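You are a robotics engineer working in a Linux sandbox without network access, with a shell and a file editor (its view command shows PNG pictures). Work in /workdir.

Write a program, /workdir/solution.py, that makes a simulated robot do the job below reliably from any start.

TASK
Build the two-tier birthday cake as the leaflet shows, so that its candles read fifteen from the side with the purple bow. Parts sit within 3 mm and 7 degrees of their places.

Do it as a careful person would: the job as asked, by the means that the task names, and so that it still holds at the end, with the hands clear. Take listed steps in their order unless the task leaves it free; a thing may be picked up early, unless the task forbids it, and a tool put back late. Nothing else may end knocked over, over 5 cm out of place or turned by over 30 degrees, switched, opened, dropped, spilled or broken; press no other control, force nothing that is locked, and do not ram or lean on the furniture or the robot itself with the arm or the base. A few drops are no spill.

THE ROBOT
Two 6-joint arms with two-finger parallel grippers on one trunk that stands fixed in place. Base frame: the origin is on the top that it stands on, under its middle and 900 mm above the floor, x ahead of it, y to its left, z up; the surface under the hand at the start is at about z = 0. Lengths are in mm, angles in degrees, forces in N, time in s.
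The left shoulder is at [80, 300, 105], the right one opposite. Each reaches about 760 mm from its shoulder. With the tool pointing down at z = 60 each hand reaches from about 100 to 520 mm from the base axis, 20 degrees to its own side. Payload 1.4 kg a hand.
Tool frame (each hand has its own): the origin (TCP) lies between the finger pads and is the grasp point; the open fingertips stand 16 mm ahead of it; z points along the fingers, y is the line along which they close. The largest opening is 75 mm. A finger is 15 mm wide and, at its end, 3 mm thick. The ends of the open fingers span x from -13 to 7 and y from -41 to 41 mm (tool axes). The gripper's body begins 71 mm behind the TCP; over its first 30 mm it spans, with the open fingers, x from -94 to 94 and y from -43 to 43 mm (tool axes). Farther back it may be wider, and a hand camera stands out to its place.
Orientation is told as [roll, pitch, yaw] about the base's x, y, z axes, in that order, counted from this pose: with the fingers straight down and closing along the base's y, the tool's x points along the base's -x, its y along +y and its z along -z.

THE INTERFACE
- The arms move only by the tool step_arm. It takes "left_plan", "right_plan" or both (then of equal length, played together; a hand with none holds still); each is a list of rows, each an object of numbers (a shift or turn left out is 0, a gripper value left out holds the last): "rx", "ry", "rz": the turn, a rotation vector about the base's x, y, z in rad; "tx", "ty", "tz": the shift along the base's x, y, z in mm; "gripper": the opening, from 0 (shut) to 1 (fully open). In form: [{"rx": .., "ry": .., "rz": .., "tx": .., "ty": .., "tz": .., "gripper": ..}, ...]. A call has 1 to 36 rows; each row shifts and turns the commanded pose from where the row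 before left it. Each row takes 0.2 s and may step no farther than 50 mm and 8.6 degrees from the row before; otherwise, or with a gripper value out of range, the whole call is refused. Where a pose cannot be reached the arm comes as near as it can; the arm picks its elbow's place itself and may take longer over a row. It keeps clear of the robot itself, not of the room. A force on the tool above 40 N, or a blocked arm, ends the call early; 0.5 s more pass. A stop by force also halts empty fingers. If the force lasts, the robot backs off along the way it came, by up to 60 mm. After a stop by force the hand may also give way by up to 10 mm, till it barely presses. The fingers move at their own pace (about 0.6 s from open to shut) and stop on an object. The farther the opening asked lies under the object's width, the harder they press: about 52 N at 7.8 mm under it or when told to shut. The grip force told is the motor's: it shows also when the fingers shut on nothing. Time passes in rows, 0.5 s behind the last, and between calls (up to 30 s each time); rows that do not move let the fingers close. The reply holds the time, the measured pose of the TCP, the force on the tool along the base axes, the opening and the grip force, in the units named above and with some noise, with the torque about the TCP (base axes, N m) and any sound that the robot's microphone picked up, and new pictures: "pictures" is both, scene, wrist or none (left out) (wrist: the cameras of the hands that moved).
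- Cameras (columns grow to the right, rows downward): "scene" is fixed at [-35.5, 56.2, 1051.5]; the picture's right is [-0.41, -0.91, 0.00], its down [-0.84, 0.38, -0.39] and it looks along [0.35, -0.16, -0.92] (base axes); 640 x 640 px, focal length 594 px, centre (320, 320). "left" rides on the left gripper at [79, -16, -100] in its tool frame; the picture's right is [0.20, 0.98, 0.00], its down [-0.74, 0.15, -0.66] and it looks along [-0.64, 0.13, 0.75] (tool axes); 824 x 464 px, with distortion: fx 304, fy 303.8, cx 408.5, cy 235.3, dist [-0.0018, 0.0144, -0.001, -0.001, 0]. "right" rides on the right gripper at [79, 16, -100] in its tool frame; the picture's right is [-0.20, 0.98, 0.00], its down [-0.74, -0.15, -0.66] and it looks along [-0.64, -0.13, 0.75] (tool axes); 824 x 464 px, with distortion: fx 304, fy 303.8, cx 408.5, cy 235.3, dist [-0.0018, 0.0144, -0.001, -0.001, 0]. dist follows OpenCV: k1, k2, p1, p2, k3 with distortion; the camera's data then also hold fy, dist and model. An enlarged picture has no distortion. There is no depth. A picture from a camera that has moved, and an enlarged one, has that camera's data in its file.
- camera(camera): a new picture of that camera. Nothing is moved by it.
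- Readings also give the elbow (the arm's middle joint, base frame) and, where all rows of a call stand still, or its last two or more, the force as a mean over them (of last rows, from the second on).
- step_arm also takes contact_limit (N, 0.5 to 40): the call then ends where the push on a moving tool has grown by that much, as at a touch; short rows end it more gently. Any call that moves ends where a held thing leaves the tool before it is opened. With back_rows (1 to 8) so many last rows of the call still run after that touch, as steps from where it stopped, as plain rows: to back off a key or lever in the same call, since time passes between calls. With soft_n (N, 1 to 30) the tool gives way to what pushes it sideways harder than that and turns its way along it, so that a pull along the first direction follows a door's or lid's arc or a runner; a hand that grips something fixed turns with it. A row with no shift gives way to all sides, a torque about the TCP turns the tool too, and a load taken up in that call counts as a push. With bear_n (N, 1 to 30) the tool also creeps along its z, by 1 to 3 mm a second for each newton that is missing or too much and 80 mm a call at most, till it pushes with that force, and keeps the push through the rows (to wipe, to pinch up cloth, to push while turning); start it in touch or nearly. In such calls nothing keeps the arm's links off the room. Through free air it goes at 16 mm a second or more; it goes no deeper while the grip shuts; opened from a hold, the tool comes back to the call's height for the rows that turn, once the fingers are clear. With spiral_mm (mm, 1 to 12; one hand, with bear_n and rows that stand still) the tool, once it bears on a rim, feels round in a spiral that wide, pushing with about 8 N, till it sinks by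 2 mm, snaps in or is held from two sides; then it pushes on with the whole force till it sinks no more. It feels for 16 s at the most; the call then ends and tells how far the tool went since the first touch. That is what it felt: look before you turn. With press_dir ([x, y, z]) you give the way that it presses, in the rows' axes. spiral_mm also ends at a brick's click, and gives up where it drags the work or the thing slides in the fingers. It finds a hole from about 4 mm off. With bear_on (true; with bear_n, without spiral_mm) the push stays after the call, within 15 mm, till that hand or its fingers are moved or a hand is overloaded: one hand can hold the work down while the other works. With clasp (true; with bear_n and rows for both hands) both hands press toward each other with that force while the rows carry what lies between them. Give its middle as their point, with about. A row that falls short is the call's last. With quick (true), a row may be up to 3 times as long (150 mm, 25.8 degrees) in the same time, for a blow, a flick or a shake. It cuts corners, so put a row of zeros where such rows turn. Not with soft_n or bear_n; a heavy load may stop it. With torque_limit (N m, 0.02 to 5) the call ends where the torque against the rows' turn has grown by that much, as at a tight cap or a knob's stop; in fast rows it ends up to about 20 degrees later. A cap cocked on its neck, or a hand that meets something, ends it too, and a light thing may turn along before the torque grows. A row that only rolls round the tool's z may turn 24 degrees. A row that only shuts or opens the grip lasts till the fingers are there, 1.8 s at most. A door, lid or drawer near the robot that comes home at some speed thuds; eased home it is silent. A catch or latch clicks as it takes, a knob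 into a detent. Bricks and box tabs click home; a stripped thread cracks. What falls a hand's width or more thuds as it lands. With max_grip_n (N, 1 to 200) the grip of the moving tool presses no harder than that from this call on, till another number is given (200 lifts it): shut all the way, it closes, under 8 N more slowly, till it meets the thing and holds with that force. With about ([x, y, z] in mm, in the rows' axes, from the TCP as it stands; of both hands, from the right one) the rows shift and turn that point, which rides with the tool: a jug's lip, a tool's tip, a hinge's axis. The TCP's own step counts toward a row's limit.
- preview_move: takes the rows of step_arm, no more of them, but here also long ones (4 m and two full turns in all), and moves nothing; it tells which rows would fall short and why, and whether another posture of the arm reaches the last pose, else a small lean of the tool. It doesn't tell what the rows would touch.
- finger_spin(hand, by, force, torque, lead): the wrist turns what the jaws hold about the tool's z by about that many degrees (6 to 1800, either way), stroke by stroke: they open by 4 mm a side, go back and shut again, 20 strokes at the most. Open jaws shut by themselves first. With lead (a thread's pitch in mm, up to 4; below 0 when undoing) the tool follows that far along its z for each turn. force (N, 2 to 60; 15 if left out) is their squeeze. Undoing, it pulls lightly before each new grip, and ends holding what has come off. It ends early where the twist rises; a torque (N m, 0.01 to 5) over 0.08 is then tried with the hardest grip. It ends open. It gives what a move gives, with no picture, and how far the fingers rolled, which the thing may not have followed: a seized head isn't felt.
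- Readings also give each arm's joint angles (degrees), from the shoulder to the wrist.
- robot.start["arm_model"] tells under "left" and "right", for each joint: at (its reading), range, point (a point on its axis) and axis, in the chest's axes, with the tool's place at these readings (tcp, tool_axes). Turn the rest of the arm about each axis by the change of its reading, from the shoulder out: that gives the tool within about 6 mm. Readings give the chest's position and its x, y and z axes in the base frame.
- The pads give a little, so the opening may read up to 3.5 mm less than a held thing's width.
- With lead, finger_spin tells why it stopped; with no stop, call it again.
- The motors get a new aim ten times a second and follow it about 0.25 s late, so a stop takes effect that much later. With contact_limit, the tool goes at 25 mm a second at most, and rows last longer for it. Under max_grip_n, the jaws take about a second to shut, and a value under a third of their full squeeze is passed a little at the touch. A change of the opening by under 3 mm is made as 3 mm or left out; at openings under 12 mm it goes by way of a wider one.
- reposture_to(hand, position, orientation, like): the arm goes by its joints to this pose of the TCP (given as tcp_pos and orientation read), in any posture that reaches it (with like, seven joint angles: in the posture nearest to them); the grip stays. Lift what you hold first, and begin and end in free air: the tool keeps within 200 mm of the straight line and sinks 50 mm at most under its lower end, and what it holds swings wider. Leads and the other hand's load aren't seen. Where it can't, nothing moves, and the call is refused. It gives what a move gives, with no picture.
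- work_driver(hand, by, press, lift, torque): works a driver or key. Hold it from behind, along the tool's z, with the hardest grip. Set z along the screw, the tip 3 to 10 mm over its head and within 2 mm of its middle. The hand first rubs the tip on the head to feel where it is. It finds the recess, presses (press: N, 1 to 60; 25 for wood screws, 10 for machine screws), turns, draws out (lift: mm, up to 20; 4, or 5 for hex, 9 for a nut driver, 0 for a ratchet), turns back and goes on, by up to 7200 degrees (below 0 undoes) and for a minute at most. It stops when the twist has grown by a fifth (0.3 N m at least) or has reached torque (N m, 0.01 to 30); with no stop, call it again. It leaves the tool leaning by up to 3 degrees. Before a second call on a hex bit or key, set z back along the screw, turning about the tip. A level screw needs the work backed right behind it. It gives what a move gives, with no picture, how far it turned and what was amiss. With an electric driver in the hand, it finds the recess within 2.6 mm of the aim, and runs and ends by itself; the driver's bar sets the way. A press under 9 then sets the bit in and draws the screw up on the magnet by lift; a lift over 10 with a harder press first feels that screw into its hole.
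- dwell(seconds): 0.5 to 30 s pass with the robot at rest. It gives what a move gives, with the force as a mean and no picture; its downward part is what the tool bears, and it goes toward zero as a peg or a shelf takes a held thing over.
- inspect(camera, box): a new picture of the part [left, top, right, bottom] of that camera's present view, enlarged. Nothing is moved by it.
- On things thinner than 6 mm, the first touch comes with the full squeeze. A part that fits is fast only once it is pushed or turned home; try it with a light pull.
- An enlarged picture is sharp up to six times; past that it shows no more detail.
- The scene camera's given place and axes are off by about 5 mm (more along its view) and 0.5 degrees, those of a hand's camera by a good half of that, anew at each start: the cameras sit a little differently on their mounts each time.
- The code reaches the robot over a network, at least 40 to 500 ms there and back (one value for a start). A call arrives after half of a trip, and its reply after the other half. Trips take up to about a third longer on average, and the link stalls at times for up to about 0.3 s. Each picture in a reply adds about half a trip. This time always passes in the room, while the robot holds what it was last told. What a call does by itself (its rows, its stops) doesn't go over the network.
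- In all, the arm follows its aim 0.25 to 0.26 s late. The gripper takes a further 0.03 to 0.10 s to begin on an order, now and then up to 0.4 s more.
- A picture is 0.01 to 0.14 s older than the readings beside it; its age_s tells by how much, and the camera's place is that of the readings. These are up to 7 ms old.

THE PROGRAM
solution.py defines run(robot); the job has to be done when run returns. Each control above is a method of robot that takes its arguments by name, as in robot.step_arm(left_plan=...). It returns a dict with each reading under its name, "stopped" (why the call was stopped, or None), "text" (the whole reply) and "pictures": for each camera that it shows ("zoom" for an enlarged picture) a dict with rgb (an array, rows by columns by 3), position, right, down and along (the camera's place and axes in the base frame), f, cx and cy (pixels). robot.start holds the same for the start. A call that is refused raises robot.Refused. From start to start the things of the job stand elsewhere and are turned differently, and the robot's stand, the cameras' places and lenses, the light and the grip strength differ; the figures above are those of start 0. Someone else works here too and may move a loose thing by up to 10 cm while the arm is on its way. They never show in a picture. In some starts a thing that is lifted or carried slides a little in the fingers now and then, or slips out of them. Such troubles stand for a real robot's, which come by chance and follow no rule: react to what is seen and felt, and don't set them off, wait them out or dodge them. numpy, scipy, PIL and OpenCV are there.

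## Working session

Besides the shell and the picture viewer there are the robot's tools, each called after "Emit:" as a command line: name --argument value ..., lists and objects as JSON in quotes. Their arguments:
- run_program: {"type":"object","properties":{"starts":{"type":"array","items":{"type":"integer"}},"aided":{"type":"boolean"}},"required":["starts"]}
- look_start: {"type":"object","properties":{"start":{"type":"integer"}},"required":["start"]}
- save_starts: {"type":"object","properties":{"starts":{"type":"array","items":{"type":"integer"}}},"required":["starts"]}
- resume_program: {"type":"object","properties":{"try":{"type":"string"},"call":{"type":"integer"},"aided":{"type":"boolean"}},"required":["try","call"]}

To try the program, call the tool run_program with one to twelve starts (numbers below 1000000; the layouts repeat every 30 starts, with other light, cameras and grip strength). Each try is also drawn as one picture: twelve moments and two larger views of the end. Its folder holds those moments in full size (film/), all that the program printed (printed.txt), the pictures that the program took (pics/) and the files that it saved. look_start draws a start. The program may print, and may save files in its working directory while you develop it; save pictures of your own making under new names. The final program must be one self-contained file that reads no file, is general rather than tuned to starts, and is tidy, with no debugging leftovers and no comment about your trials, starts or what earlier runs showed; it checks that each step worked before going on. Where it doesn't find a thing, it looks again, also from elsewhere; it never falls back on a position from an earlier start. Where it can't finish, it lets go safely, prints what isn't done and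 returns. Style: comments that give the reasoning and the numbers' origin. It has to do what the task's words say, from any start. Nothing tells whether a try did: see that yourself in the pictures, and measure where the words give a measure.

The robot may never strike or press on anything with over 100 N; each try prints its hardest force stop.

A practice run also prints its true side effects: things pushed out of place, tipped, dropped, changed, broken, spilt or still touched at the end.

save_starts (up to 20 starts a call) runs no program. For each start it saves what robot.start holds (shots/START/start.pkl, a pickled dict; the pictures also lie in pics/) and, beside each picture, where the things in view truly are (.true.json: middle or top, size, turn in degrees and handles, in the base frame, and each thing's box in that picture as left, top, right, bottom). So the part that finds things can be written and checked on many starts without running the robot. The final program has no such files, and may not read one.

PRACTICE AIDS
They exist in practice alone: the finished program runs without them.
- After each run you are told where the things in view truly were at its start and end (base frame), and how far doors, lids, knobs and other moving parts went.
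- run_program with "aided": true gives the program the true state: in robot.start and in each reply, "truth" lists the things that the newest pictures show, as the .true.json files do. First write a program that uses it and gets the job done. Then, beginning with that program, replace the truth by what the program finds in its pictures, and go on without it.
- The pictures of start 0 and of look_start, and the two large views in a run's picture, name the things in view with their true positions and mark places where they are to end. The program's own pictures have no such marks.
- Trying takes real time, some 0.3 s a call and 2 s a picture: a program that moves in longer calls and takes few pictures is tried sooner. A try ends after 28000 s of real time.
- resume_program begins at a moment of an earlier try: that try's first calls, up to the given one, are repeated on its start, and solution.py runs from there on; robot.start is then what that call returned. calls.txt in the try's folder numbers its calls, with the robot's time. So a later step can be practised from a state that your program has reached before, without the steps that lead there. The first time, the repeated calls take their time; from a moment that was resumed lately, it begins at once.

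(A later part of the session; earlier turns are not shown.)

Emit:
run_program --starts '[150,151,153,154,155,156,157,158,159,160,161,162]' --aided true

```text
start 150: the program ran to its end; ended at 288 s after 158 calls; force stops 0; side effects: cake top tier broken; picture: runs/025_start150/film.png
truly, at the start (base frame, mm): large pink cake middle [272.0, -93.0, 40.0], turned -89.0 degrees; white cake pillar middle [551.0, 284.0, 57.0], turned -131.0 degrees; white cake pillar middle [569.0, 174.0, 47.0], turned -32.0 degrees; white cake pillar middle [561.0, 84.0, 18.0], turned -80.0 degrees; white cake pillar middle [329.0, 113.0, 57.0], turned -135.0 degrees; red rose pick middle [416.0, 313.0, 21.0], turned -92.0 degrees; red rose pick middle [426.0, 209.0, 21.0], turned 84.0 degrees; yellow rose pick middle [492.0, 58.0, 11.0], turned 77.0 degrees; yellow rose pick middle [438.0, -5.0, 11.0], turned 163.0 degrees; small pink cake middle [335.0, -387.0, 73.0], turned -91.0 degrees; purple one candle middle [191.0, -321.0, 44.0], turned -91.0 degrees; gold crown topper middle [114.0, -428.0, 14.0], turned -47.0 degrees; water bottle cap middle [382.0, 362.0, 7.0], turned -90.0 degrees; dark trimmings board middle [418.0, 205.0, 22.0], turned -90.0 degrees; leaflet middle [548.0, -170.0, 133.0], turned -90.0 degrees; dark tier board middle [290.0, -407.0, 15.0], turned -91.0 degrees
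truly, at the end (base frame, mm): large pink cake middle [272.0, -93.0, 40.0], turned -89.0 degrees; white cake pillar middle [551.0, 284.0, 57.0], turned -131.0 degrees; white cake pillar middle [569.0, 174.0, 47.0], turned -32.0 degrees; white cake pillar middle [561.0, 84.0, 18.0], turned -80.0 degrees; white cake pillar middle [329.0, 113.0, 57.0], turned -135.0 degrees; red rose pick middle [416.0, 313.0, 21.0], turned -92.0 degrees; red rose pick middle [426.0, 209.0, 21.0], turned 84.0 degrees; yellow rose pick middle [492.0, 58.0, 11.0], turned 77.0 degrees; yellow rose pick middle [438.0, -5.0, 11.0], turned 163.0 degrees; small pink cake middle [332.0, -391.0, 73.0], turned -91.0 degrees; purple one candle middle [191.0, -321.0, 44.0], turned -91.0 degrees; purple five candle middle [190.0, -396.0, 44.0], turned -91.0 degrees; gold crown topper middle [114.0, -428.0, 14.0], turned -47.0 degrees; dark tier board middle [290.0, -407.0, 15.0], turned -91.0 degrees; leaflet middle [548.0, -170.0, 133.0], turned -90.0 degrees; purple mug middle [621.0, -581.0, 46.0], turned -1.0 degrees
[158 t288 c19] end | setbacks 13

start 151: the program ran to its end; ended at 297 s after 149 calls; force stops 0; side effects: cake top tier broken; picture: runs/025_start151/film.png
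truly, at the start (base frame, mm): large pink cake middle [291.0, 61.0, 40.0], turned -93.0 degrees; white cake pillar middle [602.0, 355.0, 12.0], turned -116.0 degrees; white cake pillar middle [552.0, 425.0, 20.0], turned 95.0 degrees; white cake pillar middle [285.0, 214.0, 47.0], turned -101.0 degrees; white cake pillar middle [427.0, 289.0, 57.0], turned 25.0 degrees; red rose pick middle [667.0, 291.0, 11.0], turned -38.0 degrees; red rose pick middle [520.0, 175.0, 14.0], turned 21.0 degrees; yellow rose pick middle [438.0, 268.0, 32.0], turned 166.0 degrees; yellow rose pick middle [364.0, 479.0, 36.0], turned 100.0 degrees; small pink cake middle [316.0, -252.0, 73.0], turned -86.0 degrees; purple one candle middle [167.0, -199.0, 44.0], turned -86.0 degrees; purple five candle middle [172.0, -273.0, 44.0], turned -86.0 degrees; gold crown topper middle [239.0, -127.0, 19.0], turned -6.0 degrees; dark trimmings board middle [418.0, 355.0, 22.0], turned -90.0 degrees; dark tier board middle [273.0, -276.0, 15.0], turned -86.0 degrees; purple mug middle [612.0, -367.0, 46.0], turned -25.0 degrees
truly, at the end (base frame, mm): large pink cake middle [291.0, 61.0, 40.0], turned -93.0 degrees; white cake pillar middle [602.0, 355.0, 12.0], turned -116.0 degrees; white cake pillar middle [552.0, 425.0, 20.0], turned 95.0 degrees; white cake pillar middle [285.0, 214.0, 47.0], turned -101.0 degrees; white cake pillar middle [427.0, 289.0, 57.0], turned 25.0 degrees; red rose pick middle [667.0, 291.0, 11.0], turned -38.0 degrees; red rose pick middle [520.0, 175.0, 14.0], turned 21.0 degrees; yellow rose pick middle [438.0, 268.0, 32.0], turned 166.0 degrees; yellow rose pick middle [364.0, 479.0, 36.0], turned 100.0 degrees; small pink cake middle [331.0, -250.0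, 73.0], turned -67.0 degrees; purple one candle middle [167.0, -198.0, 44.0], turned -86.0 degrees; purple five candle middle [173.0, -273.0, 44.0], turned -86.0 degrees; gold crown topper middle [239.0, -127.0, 20.0], turned -7.0 degrees; dark tier board middle [273.0, -275.0, 15.0], turned -86.0 degrees; purple mug middle [612.0, -367.0, 46.0], turned -25.0 degrees; leaflet middle [558.0, -14.0, 133.0], turned -90.0 degrees
[149 t297 c20] end | setbacks 14

start 153: the program ran to its end; ended at 310 s after 169 calls; force stops 0; side effects: none; picture: runs/025_start153/film.png
truly, at the start (base frame, mm): large pink cake middle [203.0, -19.0, 40.0], turned 0.0 degrees; white cake pillar middle [203.0, 194.0, 12.0], turned 92.0 degrees; white cake pillar middle [510.0, 334.0, 57.0], turned -137.0 degrees; white cake pillar middle [521.0, 230.0, 57.0], turned 122.0 degrees; white cake pillar middle [319.0, 224.0, 57.0], turned -110.0 degrees; red rose pick middle [427.0, 241.0, 32.0], turned 178.0 degrees; yellow rose pick middle [558.0, 143.0, 17.0], turned -28.0 degrees; yellow rose pick middle [406.0, 334.0, 21.0], turned 126.0 degrees; small pink cake middle [333.0, -321.0, 73.0], turned -89.0 degrees; purple one candle middle [186.0, -259.0, 44.0], turned -89.0 degrees; gold crown topper middle [153.0, -467.0, 45.0], turned 124.0 degrees; dark trimmings board middle [418.0, 255.0, 22.0], turned -90.0 degrees; water bottle cap middle [382.0, 412.0, 7.0], turned -90.0 degrees; dark tier board middle [288.0, -342.0, 15.0], turned -89.0 degrees; leaflet middle [554.0, -113.0, 133.0], turned -91.0 degrees; water bottle middle [678.0, 304.0, 106.0], turned -98.0 degrees
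truly, at the end (base frame, mm): large pink cake middle [203.0, -19.0, 40.0], turned 0.0 degrees; white cake pillar middle [203.0, 194.0, 12.0], turned 92.0 degrees; white cake pillar middle [510.0, 334.0, 57.0], turned -137.0 degrees; white cake pillar middle [521.0, 230.0, 57.0], turned 122.0 degrees; white cake pillar middle [319.0, 224.0, 57.0], turned -110.0 degrees; red rose pick middle [175.0, 356.0, 11.0], turned -67.0 degrees; red rose pick middle [427.0, 241.0, 32.0], turned 178.0 degrees; yellow rose pick middle [558.0, 143.0, 17.0], turned -28.0 degrees; yellow rose pick middle [406.0, 334.0, 21.0], turned 126.0 degrees; small pink cake middle [311.0, -298.0, 73.0], turned -72.0 degrees; purple one candle middle [187.0, -260.0, 44.0], turned -89.0 degrees; purple five candle middle [188.0, -334.0, 44.0], turned -89.0 degrees; gold crown topper middle [153.0, -467.0, 45.0], turned 124.0 degrees; dark tier board middle [289.0, -342.0, 15.0], turned -89.0 degrees; leaflet middle [554.0, -113.0, 133.0], turned -91.0 degrees; water bottle cap middle [382.0, 412.0, 7.0], turned -90.0 degrees
[169 t310 c19] end | setbacks 19

start 154: the program ran to its end; ended at 336 s after 167 calls; force stops 0; side effects: none; picture: runs/025_start154/film.png
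truly, at the start (base frame, mm): large pink cake middle [275.0, -122.0, 40.0], turned -94.0 degrees; white cake pillar middle [549.0, 18.0, 47.0], turned -17.0 degrees; white cake pillar middle [567.0, 273.0, 47.0], turned -157.0 degrees; white cake pillar middle [301.0, 135.0, 57.0], turned -146.0 degrees; white cake pillar middle [519.0, 143.0, 57.0], turned 17.0 degrees; red rose pick middle [390.0, 45.0, 34.0], turned -98.0 degrees; red rose pick middle [418.0, 231.0, 21.0], turned 125.0 degrees; yellow rose pick middle [564.0, 130.0, 17.0], turned 87.0 degrees; small pink cake middle [311.0, -436.0, 73.0], turned -92.0 degrees; purple one candle middle [169.0, -366.0, 44.0], turned -92.0 degrees; purple five candle middle [166.0, -441.0, 44.0], turned -92.0 degrees; gold crown topper middle [233.0, -549.0, 45.0], turned -25.0 degrees; water bottle cap middle [382.0, 312.0, 7.0], turned -90.0 degrees; leaflet middle [530.0, -239.0, 133.0], turned -89.0 degrees; dark trimmings board middle [418.0, 155.0, 22.0], turned -90.0 degrees; dark tier board middle [266.0, -454.0, 15.0], turned -92.0 degrees
truly, at the end (base frame, mm): large pink cake middle [275.0, -122.0, 40.0], turned -94.0 degrees; white cake pillar middle [301.0, 135.0, 57.0], turned -146.0 degrees; red rose pick middle [418.0, 231.0, 21.0], turned 125.0 degrees; small pink cake middle [328.0, -452.0, 73.0], turned -97.0 degrees; purple one candle middle [175.0, -372.0, 44.0], turned -94.0 degrees; purple five candle middle [170.0, -447.0, 44.0], turned -94.0 degrees; gold crown topper middle [233.0, -557.0, 45.0], turned -27.0 degrees; dark tier board middle [269.0, -463.0, 15.0], turned -94.0 degrees; leaflet middle [530.0, -239.0, 133.0], turned -89.0 degrees; purple mug middle [619.0, -585.0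, 46.0], turned -7.0 degrees; dark trimmings board middle [418.0, 155.0, 22.0], turned -90.0 degrees
[167 t336 c18] end | setbacks 16

start 155: the program ran to its end; ended at 307 s after 171 calls; force stops 0; side effects: cake top tier broken; picture: runs/025_start155/film.png
truly, at the start (base frame, mm): large pink cake middle [293.0, -148.0, 40.0], turned -171.0 degrees; white cake pillar middle [536.0, 62.0, 57.0], turned 28.0 degrees; white cake pillar middle [521.0, 260.0, 57.0], turned 57.0 degrees; white cake pillar middle [558.0, 155.0, 20.0], turned -75.0 degrees; white cake pillar middle [409.0, 189.0, 33.0], turned -93.0 degrees; red rose pick middle [431.0, -8.0, 22.0], turned 18.0 degrees; yellow rose pick middle [262.0, 41.0, 22.0], turned 24.0 degrees; yellow rose pick middle [199.0, 197.0, 15.0], turned -11.0 degrees; small pink cake middle [325.0, -463.0, 73.0], turned -95.0 degrees; purple one candle middle [186.0, -386.0, 44.0], turned -95.0 degrees; purple five candle middle [180.0, -460.0, 44.0], turned -95.0 degrees; gold crown topper middle [303.0, -581.0, 45.0], turned 60.0 degrees; water bottle cap middle [382.0, 312.0, 7.0], turned -90.0 degrees; leaflet middle [547.0, -210.0, 133.0], turned -89.0 degrees; dark trimmings board middle [418.0, 155.0, 22.0], turned -90.0 degrees; dark tier board middle [279.0, -479.0, 15.0], turned -95.0 degrees
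truly, at the end (base frame, mm): large pink cake middle [293.0, -148.0, 40.0], turned -171.0 degrees; white cake pillar middle [536.0, 62.0, 57.0], turned 28.0 degrees; white cake pillar middle [521.0, 260.0, 57.0], turned 57.0 degrees; white cake pillar middle [558.0, 155.0, 20.0], turned -75.0 degrees; white cake pillar middle [409.0, 189.0, 33.0], turned -93.0 degrees; red rose pick middle [315.0, 292.0, 17.0], turned -162.0 degrees; red rose pick middle [431.0, -8.0, 22.0], turned 18.0 degrees; yellow rose pick middle [262.0, 41.0, 22.0], turned 24.0 degrees; small pink cake middle [314.0, -465.0, 73.0], turned -108.0 degrees; purple one candle middle [188.0, -388.0, 44.0], turned -95.0 degrees; purple five candle middle [181.0, -463.0, 44.0], turned -95.0 degrees; gold crown topper middle [303.0, -584.0, 45.0], turned 60.0 degrees; dark tier board middle [280.0, -481.0, 15.0], turned -95.0 degrees; leaflet middle [547.0, -210.0, 133.0], turned -89.0 degrees; dark trimmings board middle [418.0, 155.0, 22.0], turned -90.0 degrees; purple mug middle [597.0, -619.0, 46.0], turned 2.0 degrees
[171 t307 c17] end | setbacks 21

start 156: the program ran to its end; ended at 251 s after 147 calls; force stops 0; side effects: cake top tier broken; picture: runs/025_start156/film.png
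truly, at the start (base frame, mm): large pink cake middle [276.0, -161.0, 40.0], turned -97.0 degrees; white cake pillar middle [394.0, 110.0, 57.0], turned -23.0 degrees; white cake pillar middle [441.0, 200.0, 57.0], turned 151.0 degrees; white cake pillar middle [396.0, 167.0, 57.0], turned -106.0 degrees; white cake pillar middle [296.0, 162.0, 57.0], turned -159.0 degrees; red rose pick middle [614.0, 60.0, 11.0], turned -56.0 degrees; red rose pick middle [336.0, -36.0, 11.0], turned -20.0 degrees; yellow rose pick middle [547.0, 269.0, 21.0], turned 164.0 degrees; yellow rose pick middle [307.0, 24.0, 17.0], turned -38.0 degrees; small pink cake middle [338.0, -425.0, 73.0], turned -90.0 degrees; purple one candle middle [193.0, -361.0, 44.0], turned -90.0 degrees; gold crown topper middle [181.0, -572.0, 45.0], turned 11.0 degrees; water bottle cap middle [382.0, 312.0, 7.0], turned -90.0 degrees; leaflet middle [548.0, -220.0, 133.0], turned -90.0 degrees; dark trimmings board middle [418.0, 155.0, 22.0], turned -90.0 degrees; dark tier board middle [293.0, -445.0, 15.0], turned -90.0 degrees
truly, at the end (base frame, mm): large pink cake middle [276.0, -161.0, 40.0], turned -97.0 degrees; white cake pillar middle [394.0, 110.0, 57.0], turned -23.0 degrees; white cake pillar middle [441.0, 200.0, 57.0], turned 151.0 degrees; white cake pillar middle [396.0, 167.0, 57.0], turned -106.0 degrees; white cake pillar middle [296.0, 162.0, 57.0], turned -159.0 degrees; red rose pick middle [614.0, 60.0, 11.0], turned -56.0 degrees; yellow rose pick middle [547.0, 269.0, 21.0], turned 164.0 degrees; small pink cake middle [338.0, -419.0, 73.0], turned -88.0 degrees; purple one candle middle [193.0, -360.0, 44.0], turned -90.0 degrees; purple five candle middle [193.0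, -435.0, 44.0], turned -90.0 degrees; gold crown topper middle [181.0, -572.0, 45.0], turned 11.0 degrees; dark tier board middle [293.0, -445.0, 15.0], turned -90.0 degrees; leaflet middle [548.0, -220.0, 133.0], turned -90.0 degrees; purple mug middle [634.0, -590.0, 46.0], turned 1.0 degrees; dark trimmings board middle [418.0, 155.0, 22.0], turned -90.0 degrees
[147 t251 c16] end | setbacks 22

start 157: the program ran to its end; ended at 312 s after 141 calls; force stops 0; side effects: cake top tier broken; picture: runs/025_start157/film.png
truly, at the start (base frame, mm): large pink cake middle [274.0, -170.0, 40.0], turned 88.0 degrees; white cake pillar middle [425.0, 123.0, 57.0], turned 72.0 degrees; white cake pillar middle [552.0, 114.0, 57.0], turned -10.0 degrees; white cake pillar middle [267.0, 186.0, 47.0], turned -145.0 degrees; white cake pillar middle [546.0, 27.0, 57.0], turned -54.0 degrees; red rose pick middle [615.0, 109.0, 15.0], turned -141.0 degrees; red rose pick middle [437.0, 182.0, 34.0], turned -163.0 degrees; yellow rose pick middle [253.0, 70.0, 11.0], turned -3.0 degrees; yellow rose pick middle [420.0, 4.0, 22.0], turned 13.0 degrees; small pink cake middle [312.0, -430.0, 73.0], turned -88.0 degrees; purple one candle middle [165.0, -370.0, 44.0], turned -88.0 degrees; purple five candle middle [167.0, -445.0, 44.0], turned -88.0 degrees; gold crown topper middle [231.0, -571.0, 45.0], turned -40.0 degrees; water bottle cap middle [382.0, 312.0, 7.0], turned -90.0 degrees; leaflet middle [526.0, -237.0, 133.0], turned -90.0 degrees; dark trimmings board middle [418.0, 155.0, 22.0], turned -90.0 degrees
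truly, at the end (base frame, mm): large pink cake middle [274.0, -170.0, 40.0], turned 88.0 degrees; white cake pillar middle [425.0, 123.0, 57.0], turned 72.0 degrees; white cake pillar middle [552.0, 114.0, 57.0], turned -10.0 degrees; white cake pillar middle [267.0, 186.0, 47.0], turned -145.0 degrees; white cake pillar middle [546.0, 27.0, 57.0], turned -54.0 degrees; red rose pick middle [615.0, 109.0, 15.0], turned -141.0 degrees; red rose pick middle [437.0, 182.0, 34.0], turned -163.0 degrees; yellow rose pick middle [253.0, 70.0, 11.0], turned -3.0 degrees; yellow rose pick middle [420.0, 4.0, 22.0], turned 13.0 degrees; small pink cake middle [319.0, -433.0, 73.0], turned -97.0 degrees; purple one candle middle [165.0, -370.0, 44.0], turned -88.0 degrees; purple five candle middle [167.0, -445.0, 44.0], turned -88.0 degrees; gold crown topper middle [231.0, -572.0, 45.0], turned -40.0 degrees; dark tier board middle [267.0, -452.0, 15.0], turned -88.0 degrees; leaflet middle [526.0, -237.0, 133.0], turned -90.0 degrees; water bottle cap middle [382.0, 312.0, 7.0], turned -90.0 degrees
[141 t312 c17] end | setbacks 15

start 158: the program ran to its end; ended at 277 s after 156 calls; force stops 0; side effects: cake top tier broken; picture: runs/025_start158/film.png
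truly, at the start (base frame, mm): large pink cake middle [240.0, 28.0, 40.0], turned -93.0 degrees; white cake pillar middle [393.0, 392.0, 57.0], turned 83.0 degrees; white cake pillar middle [541.0, 327.0, 57.0], turned -66.0 degrees; white cake pillar middle [449.0, 222.0, 57.0], turned -178.0 degrees; red rose pick middle [523.0, 180.0, 11.0], turned -164.0 degrees; red rose pick middle [301.0, 168.0, 22.0], turned 142.0 degrees; yellow rose pick middle [277.0, 366.0, 17.0], turned -128.0 degrees; yellow rose pick middle [308.0, 452.0, 25.0], turned 8.0 degrees; small pink cake middle [338.0, -225.0, 73.0], turned -90.0 degrees; purple one candle middle [193.0, -161.0, 44.0], turned -90.0 degrees; gold crown topper middle [245.0, -369.0, 45.0], turned 30.0 degrees; dark trimmings board middle [421.0, 340.0, 22.0], turned -90.0 degrees; dark tier board middle [293.0, -245.0, 15.0], turned -90.0 degrees; water bottle cap middle [382.0, 512.0, 7.0], turned -90.0 degrees; leaflet middle [549.0, -50.0, 133.0], turned -91.0 degrees; purple mug middle [674.0, -399.0, 46.0], turned 12.0 degrees
truly, at the end (base frame, mm): large pink cake middle [240.0, 28.0, 40.0], turned -93.0 degrees; white cake pillar middle [521.0, 455.0, 57.0], turned 125.0 degrees; white cake pillar middle [393.0, 392.0, 57.0], turned 83.0 degrees; white cake pillar middle [541.0, 327.0, 57.0], turned -66.0 degrees; white cake pillar middle [449.0, 222.0, 57.0], turned -178.0 degrees; red rose pick middle [523.0, 180.0, 11.0], turned -164.0 degrees; red rose pick middle [301.0, 168.0, 22.0], turned 142.0 degrees; yellow rose pick middle [277.0, 366.0, 17.0], turned -128.0 degrees; yellow rose pick middle [308.0, 452.0, 25.0], turned 8.0 degrees; small pink cake middle [354.0, -218.0, 70.0],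 turned -87.0 degrees; purple one candle middle [193.0, -160.0, 44.0], turned -90.0 degrees; purple five candle middle [193.0, -235.0, 44.0], turned -90.0 degrees; gold crown topper middle [245.0, -368.0, 45.0], turned 30.0 degrees; dark tier board middle [293.0, -244.0, 15.0], turned -90.0 degrees; leaflet middle [549.0, -50.0, 133.0], turned -91.0 degrees; water bottle cap middle [382.0, 512.0, 7.0], turned -90.0 degrees
[156 t277 c17] end | setbacks 14

start 159: the program ran to its end; ended at 109 s after 48 calls; force stops 0; side effects: none; picture: runs/025_start159/film.png
truly, at the start (base frame, mm): large pink cake middle [276.0, 32.0, 40.0], turned -87.0 degrees; white cake pillar middle [519.0, 498.0, 12.0], turned 1.0 degrees; white cake pillar middle [329.0, 321.0, 57.0], turned 160.0 degrees; white cake pillar middle [325.0, 198.0, 57.0], turned -78.0 degrees; white cake pillar middle [403.0, 272.0, 57.0], turned 147.0 degrees; red rose pick middle [300.0, 460.0, 22.0], turned -106.0 degrees; red rose pick middle [516.0, 380.0, 35.0], turned 37.0 degrees; yellow rose pick middle [255.0, 254.0, 22.0], turned 64.0 degrees; yellow rose pick middle [406.0, 393.0, 21.0], turned 57.0 degrees; small pink cake middle [316.0, -294.0, 73.0], turned -87.0 degrees; purple one candle middle [168.0, -235.0, 44.0], turned -87.0 degrees; purple five candle middle [171.0, -310.0, 44.0], turned -87.0 degrees; gold crown topper middle [194.0, -154.0, 14.0], turned -179.0 degrees; dark trimmings board middle [418.0, 305.0, 22.0], turned -90.0 degrees; dark tier board middle [272.0, -315.0, 15.0], turned -87.0 degrees; water bottle cap middle [382.0, 462.0, 7.0], turned -90.0 degrees
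truly, at the end (base frame, mm): large pink cake middle [276.0, 32.0, 40.0], turned -87.0 degrees; white cake pillar middle [519.0, 498.0, 12.0], turned 1.0 degrees; white cake pillar middle [329.0, 321.0, 57.0], turned 160.0 degrees; white cake pillar middle [325.0, 198.0, 57.0], turned -78.0 degrees; white cake pillar middle [403.0, 272.0, 57.0], turned 147.0 degrees; red rose pick middle [300.0, 460.0, 22.0], turned -106.0 degrees; red rose pick middle [516.0, 380.0, 35.0], turned 37.0 degrees; yellow rose pick middle [255.0, 254.0, 22.0], turned 64.0 degrees; yellow rose pick middle [406.0, 393.0, 21.0], turned 57.0 degrees; small pink cake middle [316.0, -294.0, 73.0], turned -87.0 degrees; purple one candle middle [168.0, -235.0, 44.0], turned -87.0 degrees; purple five candle middle [171.0, -310.0, 44.0], turned -87.0 degrees; gold crown topper middle [194.0, -154.0, 14.0], turned -179.0 degrees; water bottle cap middle [382.0, 462.0, 7.0], turned -90.0 degrees; dark trimmings board middle [418.0, 305.0, 22.0], turned -90.0 degrees
    job=Job(robot);job.eyes.survey();w=job.world;rig=job.rig;sm=w.named(SMALL_CAKE)[0];h='right';arm=job.arms[h]
                   ~~~~~~~~~~~~~~~^^
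  File "solution.py", line 1930, in survey
    raise Setback("the large cake is not to be seen")
<run_path>.Setback: the large cake is not to be seen

 | setbacks 5

start 160: the program ran to its end; ended at 306 s after 165 calls; force stops 0; side effects: cake top tier broken; picture: runs/025_start160/film.png
truly, at the start (base frame, mm): large pink cake middle [283.0, -143.0, 40.0], turned -91.0 degrees; white cake pillar middle [322.0, 282.0, 57.0], turned -163.0 degrees; white cake pillar middle [426.0, 272.0, 21.0], turned 6.0 degrees; white cake pillar middle [284.0, 265.0, 20.0], turned -46.0 degrees; white cake pillar middle [388.0, 78.0, 57.0], turned -44.0 degrees; red rose pick middle [571.0, 302.0, 11.0], turned 61.0 degrees; red rose pick middle [317.0, 210.0, 34.0], turned 175.0 degrees; yellow rose pick middle [439.0, 315.0, 15.0], turned -160.0 degrees; yellow rose pick middle [661.0, 126.0, 22.0], turned -72.0 degrees; small pink cake middle [335.0, -439.0, 73.0], turned -90.0 degrees; purple one candle middle [190.0, -373.0, 44.0], turned -90.0 degrees; gold crown topper middle [163.0, -526.0, 45.0], turned -157.0 degrees; water bottle cap middle [381.0, 315.0, 7.0], turned -87.0 degrees; leaflet middle [548.0, -220.0, 133.0], turned -90.0 degrees; dark trimmings board middle [418.0, 155.0, 22.0], turned -90.0 degrees; dark tier board middle [290.0, -458.0, 15.0], turned -90.0 degrees
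truly, at the end (base frame, mm): large pink cake middle [283.0, -143.0, 40.0], turned -91.0 degrees; white cake pillar middle [322.0, 282.0, 57.0], turned -163.0 degrees; white cake pillar middle [426.0, 272.0, 21.0], turned 6.0 degrees; white cake pillar middle [284.0, 265.0, 20.0], turned -46.0 degrees; white cake pillar middle [388.0, 78.0, 57.0], turned -44.0 degrees; red rose pick middle [571.0, 302.0, 11.0], turned 61.0 degrees; red rose pick middle [317.0, 210.0, 34.0], turned 175.0 degrees; yellow rose pick middle [439.0, 315.0, 15.0], turned -160.0 degrees; yellow rose pick middle [661.0, 126.0, 22.0], turned -72.0 degrees; small pink cake middle [339.0, -439.0, 73.0], turned -99.0 degrees; purple one candle middle [193.0, -375.0, 44.0], turned -91.0 degrees; purple five candle middle [192.0, -450.0, 44.0], turned -91.0 degrees; gold crown topper middle [165.0, -528.0, 45.0], turned -158.0 degrees; dark tier board middle [291.0, -461.0, 15.0], turned -91.0 degrees; leaflet middle [548.0, -220.0, 133.0], turned -90.0 degrees; purple mug middle [641.0, -575.0, 46.0], turned -36.0 degrees
[165 t306 c21] end | setbacks 22

start 161: the program ran to its end; ended at 312 s after 154 calls; force stops 0; side effects: none; picture: runs/025_start161/film.png
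truly, at the start (base frame, mm): large pink cake middle [303.0, -101.0, 40.0], turned -89.0 degrees; white cake pillar middle [556.0, 328.0, 47.0], turned 131.0 degrees; white cake pillar middle [525.0, 74.0, 57.0], turned 17.0 degrees; white cake pillar middle [302.0, 39.0, 42.0], turned -12.0 degrees; white cake pillar middle [376.0, 148.0, 57.0], turned -16.0 degrees; red rose pick middle [308.0, 289.0, 34.0], turned 151.0 degrees; red rose pick middle [430.0, 138.0, 35.0], turned 178.0 degrees; yellow rose pick middle [498.0, 246.0, 21.0], turned 28.0 degrees; yellow rose pick middle [603.0, 179.0, 11.0], turned -178.0 degrees; small pink cake middle [332.0, -368.0, 73.0], turned -91.0 degrees; purple one candle middle [188.0, -302.0, 44.0], turned -91.0 degrees; gold crown topper middle [149.0, -486.0, 45.0], turned 4.0 degrees; water bottle cap middle [382.0, 362.0, 7.0], turned -90.0 degrees; dark trimmings board middle [407.0, 202.0, 22.0], turned -91.0 degrees; dark tier board middle [286.0, -388.0, 15.0], turned -91.0 degrees; leaflet middle [548.0, -172.0, 133.0], turned -89.0 degrees
truly, at the end (base frame, mm): large pink cake middle [303.0, -101.0, 40.0], turned -89.0 degrees; white cake pillar middle [556.0, 328.0, 47.0], turned 131.0 degrees; white cake pillar middle [525.0, 74.0, 57.0], turned 17.0 degrees; white cake pillar middle [302.0, 39.0, 42.0], turned -12.0 degrees; white cake pillar middle [376.0, 148.0, 57.0], turned -16.0 degrees; red rose pick middle [308.0, 289.0, 34.0], turned 151.0 degrees; red rose pick middle [430.0, 138.0, 35.0], turned 178.0 degrees; yellow rose pick middle [498.0, 246.0, 21.0], turned 28.0 degrees; yellow rose pick middle [603.0, 179.0, 11.0], turned -178.0 degrees; small pink cake middle [317.0, -368.0, 73.0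], turned -106.0 degrees; purple one candle middle [188.0, -302.0, 44.0], turned -91.0 degrees; purple five candle middle [187.0, -377.0, 44.0], turned -91.0 degrees; gold crown topper middle [149.0, -487.0, 45.0], turned 4.0 degrees; dark tier board middle [287.0, -388.0, 15.0], turned -91.0 degrees; leaflet middle [548.0, -172.0, 133.0], turned -89.0 degrees; purple mug middle [602.0, -502.0, 46.0], turned 16.0 degrees
[154 t312 c22] end | setbacks 16

start 162: the program ran to its end; ended at 322 s after 185 calls; force stops 0; side effects: cake top tier broken; picture: runs/025_start162/film.png
truly, at the start (base frame, mm): large pink cake middle [274.0, -68.0, 40.0], turned -88.0 degrees; white cake pillar middle [569.0, 334.0, 47.0], turned 116.0 degrees; white cake pillar middle [339.0, 393.0, 47.0], turned -161.0 degrees; white cake pillar middle [296.0, 162.0, 27.0], turned 94.0 degrees; white cake pillar middle [384.0, 183.0, 57.0], turned 28.0 degrees; red rose pick middle [420.0, 239.0, 21.0], turned 84.0 degrees; red rose pick middle [149.0, 227.0, 11.0], turned -73.0 degrees; yellow rose pick middle [656.0, 152.0, 11.0], turned 60.0 degrees; yellow rose pick middle [314.0, 190.0, 25.0], turned 87.0 degrees; small pink cake middle [338.0, -325.0, 73.0], turned -90.0 degrees; purple one candle middle [193.0, -261.0, 44.0], turned -90.0 degrees; purple five candle middle [193.0, -335.0, 44.0], turned -90.0 degrees; gold crown topper middle [118.0, -464.0, 14.0], turned -97.0 degrees; dark trimmings board middle [418.0, 255.0, 22.0], turned -90.0 degrees; water bottle cap middle [382.0, 412.0, 7.0], turned -90.0 degrees; dark tier board middle [293.0, -345.0, 15.0], turned -90.0 degrees
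truly, at the end (base frame, mm): large pink cake middle [274.0, -68.0, 40.0], turned -88.0 degrees; white cake pillar middle [569.0, 334.0, 47.0], turned 116.0 degrees; white cake pillar middle [339.0, 393.0, 47.0], turned -161.0 degrees; white cake pillar middle [296.0, 162.0, 27.0], turned 94.0 degrees; white cake pillar middle [384.0, 183.0, 57.0], turned 28.0 degrees; red rose pick middle [420.0, 239.0, 21.0], turned 84.0 degrees; red rose pick middle [149.0, 227.0, 11.0], turned -73.0 degrees; yellow rose pick middle [656.0, 152.0, 11.0], turned 60.0 degrees; yellow rose pick middle [314.0, 190.0, 25.0], turned 87.0 degrees; small pink cake middle [354.0, -330.0, 73.0], turned -100.0 degrees; purple one candle middle [194.0, -261.0, 44.0], turned -90.0 degrees; purple five candle middle [193.0, -336.0, 44.0], turned -90.0 degrees; gold crown topper middle [118.0, -464.0, 14.0], turned -97.0 degrees; dark tier board middle [293.0, -346.0, 15.0], turned -90.0 degrees; leaflet middle [551.0, -138.0, 133.0], turned -89.0 degrees; water bottle cap middle [382.0, 412.0, 7.0], turned -90.0 degrees
[185 t322 c18] end | setbacks 16
```

```bash
cd /workdir; for s in 150 156 151 157 153 154 155 158 160 161 162; do echo == $s; grep -E "VAR|SHUT|shot (up|dwelt)" runs/025_start$s/log.txt | sed -E 's/^\[[0-9]+ t[0-9]+ c[0-9]+\] //; s/\(np.float64.*//; s/shot (up|dwelt) ([0-9.]+) ([0-9.]+) \[[^]]*\] \[\(\[[0-9.-]+, [0-9.-]+, ([0-9]+).0\], ([0-9]+), ([0-9-]+).0\)\]/\1 \2\/\3 z\4 t\5/' | tr '\n' ' ' | sed 's/SHUT/\n/g' | cut -c1-200; echo; done
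```

```text
== 150
VAR 40 7  
 u12.5 ask 53.9: ! 65.1/3.1! 63.0/0.1! 60.3/0.6! 56.8/5.2! 52.2/4.4 (54.5/3.2) (54.5/2.8) up 54.7/4.1 z82 t5 
 u12.5 ask 53.9:  66.9/0.0 62.3/5.8 60.5/6.7 58.2/6.2! 53.8/0.4 (54.5/2.9) (54.5/2.9) up 53.8/0.0 z73 t0 
 u11 ask 55.4:  67.9/0.0 64.9/0.0 61.9/0.1! 59.3/4.0! 55.2/0.1 (55.7/2.5) (55.7/2.0) up 55.2/0.1 z73 t0 dwelt 55.2/0.0 z73 t0 
 u9.5 ask 56.9:  69.9/0.1 66.9/0.0 63.0/0.1 60.0/0.0 58.2/5.0 (58.0/4.5) (57.7/4.2) 
 u12.5 ask 53.9:  66.9/0.8 64.2/0.1 61.2/5.6! 56.8/0.0! 53.1/6.2 (52.9/4.6) (52.9/4.1) up 52.9/3.6 z90 t0 dwelt 52.9/4.1 z86 t1 

== 156
VAR -30 3  
 u12.5 ask 51.2:  64.5/3.6 61.2/4.6! 58.2/3.2! 55.5/3.6! 51.6/4.0 (51.6/4.5) (51.6/5.2) 
 u12.5 ask 51.2:  64.5/2.4! 60.3/4.5! 57.6/3.4! 54.9/4.3! 51.9/3.9 (52.2/6.0) (52.2/5.9) 
 u11 ask 52.7:  66.0/0.4 62.4/2.7! 59.1/0.4! 53.4/5.4! 53.4/3.6! (53.1/4.6) (53.1/4.8) 
 u9.5 ask 54.2:  67.2/0.8 62.7/2.6! 60.3/4.5! 57.0/3.6! 54.0/6.1 (54.0/5.3) (54.0/5.5) up 52.8/0.1 z73 t0 dwelt 52.8/0.1 z73 t0 
 u12.5 ask 51.2:  64.2/1.1! 59.7/3.0! 57.3/2.9! 54.9/3.7! 51.6/4.6 (51.9/4.1) (51.9/4.1) 

== 151
VAR 30 4  
 u12.5 ask 53.9:  68.0/0.2! 63.2/2.1! 60.2/0.0! 57.6/5.6 54.8/7.3 (54.8/5.9) (54.8/6.7) up 54.6/5.2 z87 t2 dwelt 54.6/5.0 z85 t4 
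 u12.5 ask 53.9: ! 65.4/2.6! 63.6/2.1! 60.2/3.6 57.4/6.1 54.8/7.9 (54.8/7.9) (54.8/7.0) up 54.6/6.4 z87 t1 dwelt 54.4/5.7 z86 t2 
 u11 ask 55.4:  68.0/0.1 66.2/6.5! 62.0/0.2! 58.8/0.0! 51.6/8.3 (55.6/3.3) (55.6/2.7) 
 u9.5 ask 56.9:  70.0/0.0 66.0/0.0 64.2/6.4 60.8/7.1 57.0/5.4! (56.8/4.5) (56.8/4.7) 
 u12.5 ask 53.9:  67.0/0.1 63.8/4.2 61.2/6.6 57.6/7.8! 53.6/0.8 (54.0/3.2) (54.0/2.9) 

== 157
VAR 40 7  
 u14.5 ask 51.9: ! 62.6/5.1! 61.6/4.3! 58.3/4.8 55.4/6.2! 51.8/7.9 (51.7/6.6) (51.8/7.1) up 50.6/0.5 z73 t0 dwelt 50.6/0.4 z73 t0 
 u14.5 ask 51.9:  65.2/3.3! 61.0/4.3 58.5/4.0 55.6/6.0! 52.6/4.6 (52.4/3.8) (52.4/3.8) 
 u12.5 ask 53.9:  66.6/0.0 63.5/0.1! 60.1/2.6! 56.9/4.1 54.5/5.1 (54.4/4.5) (54.4/3.8) 
 u11 ask 55.4:  68.8/0.0 64.6/0.1 61.7/0.1 59.2/3.1! 54.7/4.1 (54.7/3.3) (54.7/4.0) up 54.2/0.0 z73 t0 dwelt 54.2/0.1 z73 t0 
 u14.5 ask 51.9:  65.0/0.1! 61.4/1.7! 58.0/4.0 55.4/4.1! 52.6/5.5 (52.6/5.1) (52.6/5.4) 

== 153
VAR -50 3  
 u12.5 ask 57.8:  71.0/0.1! 66.7/2.9! 64.4/3.2! 60.8/3.6! 57.7/3.7 (57.7/3.7) (57.7/3.7) up 57.3/3.3 z86 t3 dwelt 56.9/0.1 z78 t4 
 u12.5 ask 57.8: ! 69.8/2.6! 67.1/2.8! 63.6/3.9! 61.2/2.8! 57.7/3.5 (57.7/3.6) (57.7/4.5) up 57.7/3.5 z86 t4 dwelt 56.9/0.1 z72 t0 
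 u11 ask 59.3:  72.2/0.0! 66.3/4.1! 65.5/3.8! 62.4/3.4! 59.3/4.1 (59.3/4.9) (59.3/4.2) up 58.9/2.9 z83 t4 dwelt 58.5/0.2 z73 t0 
 u9.5 ask 60.8:  74.9/0.1 71.0/0.2! 67.5/1.7 64.4/5.8 61.6/8.1 (61.6/7.8) (61.6/8.2) 
 u12.5 ask 57.8:  70.6/0.0! 68.2/0.1 64.4/3.1! 60.8/3.2! 58.1/3.3 (58.1/2.5) (58.1/2.8) up 58.1/4.0 z80 t2 

== 154
VAR -60 3  
 u12.5 ask 54.8: ! 65.7/4.5 64.0/0.0 61.2/0.1 58.1/0.1 55.1/0.0 (55.1/0.0) (55.1/0.0) up 55.1/0.0 z73 t0 dwelt 55.1/0.1 z73 t0 
 u12.5 ask 54.8:  68.0/0.1! 64.6/2.8! 60.2/3.3! 57.8/3.4! 54.7/5.8 (54.7/5.3) (54.7/5.6) up 54.7/4.9 z88 t1 dwelt 54.7/4.8 z86 t1 
 u11 ask 56.3:  69.2/1.5! 65.9/0.0! 62.9/0.1! 59.5/0.2! 56.2/0.2 (56.8/3.4)! (50.5/22.2) up 56.0/0.0 z73 t0 dwelt 56.0/0.1 z73 t0 
 u9.5 ask 57.8:  71.1/0.0 67.1/0.5! 64.0/5.3! 60.6/3.4! 57.8/5.4 (57.4/3.4) (57.6/3.4) up 56.6/0.1 z73 t0 dwelt 56.6/0.0 z73 t0 
 u12.5 ask 54.8:  68.0/0.0 64.8/3.5! 62.1/3.7! 57.8/5.6! 54.5/5.8 (54.3/5.6) (54.3/5.1) up 54.3/5.0 z86 t3 dwelt 54.1/3.8 z80 t5 

== 155
VAR -65 4  
 u12.5 ask 54.4: ! 66.5/2.8! 62.1/9.2! 61.2/0.0! 56.1/10.3 55.0/10.1 (54.7/9.3) (54.7/9.7) up 54.5/8.7 z83 t2 
 u12.5 ask 54.4: ! 66.9/0.1! 63.7/10.5! 61.2/3.5! 55.9/7.9! 54.5/2.1 (55.0/4.3) (55.0/3.8) 
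 u11 ask 55.9:  69.0/0.0! 65.3/1.5 63.2/13.3! 59.6/2.0! 55.0/3.7 (55.0/4.1) (55.0/4.2) up 55.0/3.0 z79 t4 dwelt 54.3/0.0 z73 t0 
 u9.5 ask 57.4:  69.9/0.3 66.9/0.6 64.9/0.8! 60.0/3.0! 57.7/0.4 (57.3/0.2) (57.5/1.0) up 57.3/0.0 z73 t0 dwelt 57.3/0.1 z73 t0 
 u12.5 ask 54.4:  66.7/0.1! 64.2/0.0! 61.0/0.0! 59.8/12.2! 53.8/8.3 (53.4/5.8) (53.4/5.3) up 53.1/5.0 z83 t2 dwelt 52.9/3.5 z75 t2 

== 158
VAR 30 4  
 u14.5 ask 51.9: ! 64.1/2.3! 61.5/2.0! 58.0/3.6! 55.7/6.5! 52.2/0.1 (52.5/4.0) (52.5/2.5) 
 u14.5 ask 51.9:  65.0/0.3 62.1/0.0 58.6/3.3! 54.5/4.0! 53.1/4.2! (52.2/3.6) (52.2/4.0) 
 u12.5 ask 53.9:  67.0/0.6 63.2/1.0 60.3/1.0! 56.3/2.9! 53.6/3.3 (53.6/3.1) (53.6/2.5) up 53.1/0.1 z73 t0 dwelt 53.1/0.1 z73 t0 
 u11 ask 55.4:  67.9/0.1 65.5/2.8! 61.8/6.5 58.6/5.4 56.0/7.9 (55.7/7.1) (55.7/7.2) up 55.4/4.7 z82 t4 dwelt 54.5/0.0 z72 t0 
 u14.5 ask 51.9:  64.7/0.0 61.5/0.0 58.6/3.7! 53.6/0.8 53.6/0.6 (53.6/0.2) (53.6/0.1) up 53.4/0.1 z70 t0 dwelt 53.4/0.1 z70 t0 

== 160
VAR -60 3  
 u14.5 ask 52.8: ! 64.6/2.7! 62.1/3.5! 58.8/4.7! 55.6/0.6! 52.5/7.3 (52.4/6.6) (52.4/7.1) up 52.3/5.9 z77 t2 dwelt 52.3/5.8 z75 t3 
 u14.5 ask 52.8: ! 65.3/2.1! 61.8/3.5! 59.1/0.3! 55.2/3.4! 53.0/15.0 (52.6/7.0) (52.5/5.6) up 52.3/3.8 z84 t4 dwelt 52.3/4.2 z80 t4 
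 u12.5 ask 54.8:  67.9/0.1! 64.2/1.4! 60.6/2.1 57.2/4.8! 54.9/2.3 (54.9/2.8) (54.9/2.5) up 54.3/0.1 z73 t0 dwelt 54.3/0.0 z73 t0 
 u11 ask 56.3:  69.0/0.0 66.0/0.3! 62.5/4.1! 59.3/5.2! 56.4/6.7! (56.0/4.7) (55.8/3.3) up 55.2/0.1 z73 t0 dwelt 55.2/0.1 z73 t0 
 u14.5 ask 52.8:  66.0/0.3! 62.4/2.4! 59.3/0.1! 56.2/0.2! 47.7/27.6 (46.1/17.8) (53.0/3.0) up 53.0/3.7 z75 t4 

== 161
VAR -65 4  
 u14.5 ask 52.4: ! 65.5/2.3! 61.9/3.7! 60.2/9.0 56.0/8.2 53.9/10.0 (53.9/9.7) (53.5/9.6) up 53.2/6.7 z81 t2 dwelt 53.2/5.9 z75 t2 
 u14.5 ask 52.4:  65.8/4.4! 61.9/2.8! 59.5/4.5! 55.6/5.5 53.2/9.2 (52.8/7.5) (52.8/7.9) 
 u12.5 ask 54.4:  67.5/2.6! 64.0/3.0! 60.2/3.6 58.1/3.7 54.9/6.1 (54.9/5.7) (54.9/5.8) up 54.9/5.3 z79 t3 
 u11 ask 55.9:  68.9/0.0! 65.5/2.1! 61.9/3.7 59.5/4.1 56.3/6.6 (56.3/5.9) (56.3/6.4) 
 u14.5 ask 52.4:  65.5/2.4! 61.9/2.6! 58.8/4.4 55.6/6.4 53.2/9.5 (53.2/8.6) (53.2/8.8) up 52.8/6.4 z81 t3 

== 162
VAR -30 3  
 u14.5 ask 49.2: ! 59.5/5.8! 57.7/6.1 55.9/6.4! 53.0/1.2! 48.6/12.9 (48.6/11.9) (48.6/11.7) up 48.4/11.3 z87 t2 dwelt 48.6/12.0 z84 t1 
 u14.5 ask 49.2: ! 62.4/0.4! 59.0/2.1! 56.9/4.9! 54.3/4.3! 48.6/5.9 (48.4/5.7) (48.4/5.8) up 50.4/0.0 z73 t0 dwelt 50.4/0.1 z73 t0 
 u12.5 ask 51.2:  64.2/1.3! 60.6/9.2! 58.0/0.2! 52.8/6.7! 51.7/1.8! (51.2/0.0) (51.2/0.0) up 51.2/0.1 z73 t0 dwelt 51.2/0.1 z73 t0 
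 u11 ask 52.7:  65.8/0.0 62.9/0.0 58.8/0.1 55.9/0.1 52.8/0.0 (52.8/0.1) (52.8/0.0) up 52.8/0.0 z73 t0 dwelt 52.8/0.1 z73 t0 
 u14.5 ask 49.2:  62.1/1.1! 59.8/0.2! 55.9/0.0 52.0/0.1 48.9/0.0 (48.9/0.0) (48.9/0.0) up 48.9/0.0 z73 t0 dwelt 48.9/0.0 z73 t0 
```

```bash
cd /workdir; for s in 120 124 128 132; do echo == $s; grep SHUT runs/024_start$s/log.txt | cut -d']' -f2 | cut -c1-120; done; ls runs | sed 's/_start.*//' | uniq -c | tail -9 | tr '\n' ' '; cat exp/x6.py | head -40; cat tmp/gs.py | head -20
```

```text
== 120
 SHUT w0 16.0 ask 8.5 max 200: 10.8/21.1(0.9) 9.4/8.3 9.2/7.9 9.2/8.0 9.2/8.4
 SHUT! w0 16.2 ask 8.5 max 200: 10.7/23.4(1.0) 8.1/52.0 6.1/52.0
== 124
 SHUT w0 16.0 ask 8.5 max 200: 10.4/20.6(1.0) 8.9/7.9 8.9/8.5 8.9/8.2 8.9/8.1
 SHUT! w0 16.0 ask 8.5 max 200: 10.1/21.9(0.9) 7.0/53.5
== 128
 SHUT! w0 16.5 ask 8.5 max 200: 9.4/16.0(2.0) 9.2/8.7 7.0/56.2
== 132
 SHUT w0 16.5 ask 8.5 max 200: 10.7/21.3(1.3) 9.3/8.7 9.3/8.4 9.3/8.3 9.3/8.0
 SHUT w0 16.2 ask 8.5 max 200: 10.4/20.2(1.2) 9.0/8.5 9.0/8.9 9.0/8.8 9.0/8.6
 SHUT! w0 16.2 ask 8.5 max 200: 10.1/20.7(1.4) 7.0/50.7
     12 017       6 018      12 019      12 020       8 021       2 022       1 023      10 024      12 025 
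SURVEY.pop('left')
# each stage: ask, limit, extra readings
Q=[[(15.5,200,0),(10.9,200,2),(0,1,2),(None,4,1),(None,9.5,2)],
   [(14.4,200,0),(8.5,1.5,3),(None,4.5,1),(None,9.5,2)],
   [(14.4,200,0),(10.6,1.5,2),(0,1.5,2),(None,4.5,1),(None,9.5,2)],
   [(15.5,200,0),(10.5,200,3),(8.5,1,2),(None,4,1),(None,9.5,2)]]
def _run(robot):
    s=int(os.getcwd().split('start')[-1]);rng=np.random.default_rng(s)
    Lookout.find_bow=Lookout.cover=Lookout.find_missing=lambda *a:None
    job=Job(robot);job.eyes.survey();w=job.world;rig=job.rig;sm=w.named(SMALL_CAKE)[0];g=Grips.of(SMALL_CAKE);h='right';arm=job.arms[h]
    lean=np.degrees(np.arccos(-g.T[:,0,2,2]))
    p=best_grip(sm,h,g,pick_costs(w,h,sm,g,sm.T)+np.where(np.abs(lean-30)<1,0,50)[:,None]+20*(((sm.T@g.T)[...,0,2])<0.3));print(fplan(p))
    def tool(b,y=0): return sm.T@p.grip@pose((0,y,-b))
    rig.go(h,w.readings_for(h,tool(BACK)),26,[UNSEEN.at(pose((0,0,-30)))])
    W=np.diag([1,1,.7,25,25,25])
    for k in range(N):
        if k%5==0:
            arm.slide(tool(BACK/2),26);w.loosen(sm,(2,2,.3,.2,.2,2));job.eyes.look(h,sm)
        y=rng.uniform(-.7,.7);arm.slide(tool(0,y));arm.settle(tool(0,y),np.zeros(3),W,1.5,2)
        t='';least=99
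        try:
            for ask,most,n in Q[s%len(Q)]:
                t+=f" |{'' if ask is None else ask},{most}"
                for i in range(n+1):
                    try: arm.send(np.zeros((1,6)),None if i else ask,**({} if i else dict(max_grip_n=most)))
                    finally: t+=f' {arm.state.width}/{arm.squeeze:.1f}';least=min(least,arm.state.width)
        except Setback as e: t+=' !'
        print('SHUT',t)
        with contextlib.suppress(Setback): arm.send(np.zeros((3,6)),24,max_grip_n=200)
        if least<8.2: break
    arm.slide(tool(BACK));print('end')
N=10
import pickle,glob,sys,re
for d in sorted(glob.glob('/workdir/runs/01[3-7]_start*')):
    try: L=pickle.load(open(d+'/log.pkl','rb'))
    except Exception: continue
    i=0
    while i<len(L):
        n,k,r=L[i]
        if n=='step_arm' and k.get('max_grip_n',200)<12 and any('gripper' in x for h in('left','right') for x in k.get(h+'_plan',[])):
            h='left' if 'left_plan' in k else 'right';ask=[x['gripper']*75 for x in k[h+'_plan'] if 'gripper' in x]
            t0=L[i-1][2].get('time',0);w0=L[i-1][2].get(h+'_gripper_width')
            s=f"{d.split('/')[-1][:3]}_{d.split('start')[-1]}:{i} w0 {w0} ask {ask[-1]:.1f} max {k['max_grip_n']} rows{len(k[h+'_plan'])}:"
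            j=i
            while j<len(L) and j<i+6:
                nn,kk,rr=L[j]
                if j>i and (nn=='step_arm' and (any(abs(x.get(c,0))>1e-6 for x in kk.get(h+'_plan',[]) for c in('tx','ty','tz')) or 'pictures' in kk)): break
                if j>i and 'max_grip_n' in kk: s+=f" |{kk['max_grip_n']}"
                if 'time' in rr: s+=f" {rr['time']-t0:.1f}s({rr[h+'_gripper_width']},{rr[h+'_finger_force']})"
                j+=1
            print(s);i=j
        else: i+=1
```

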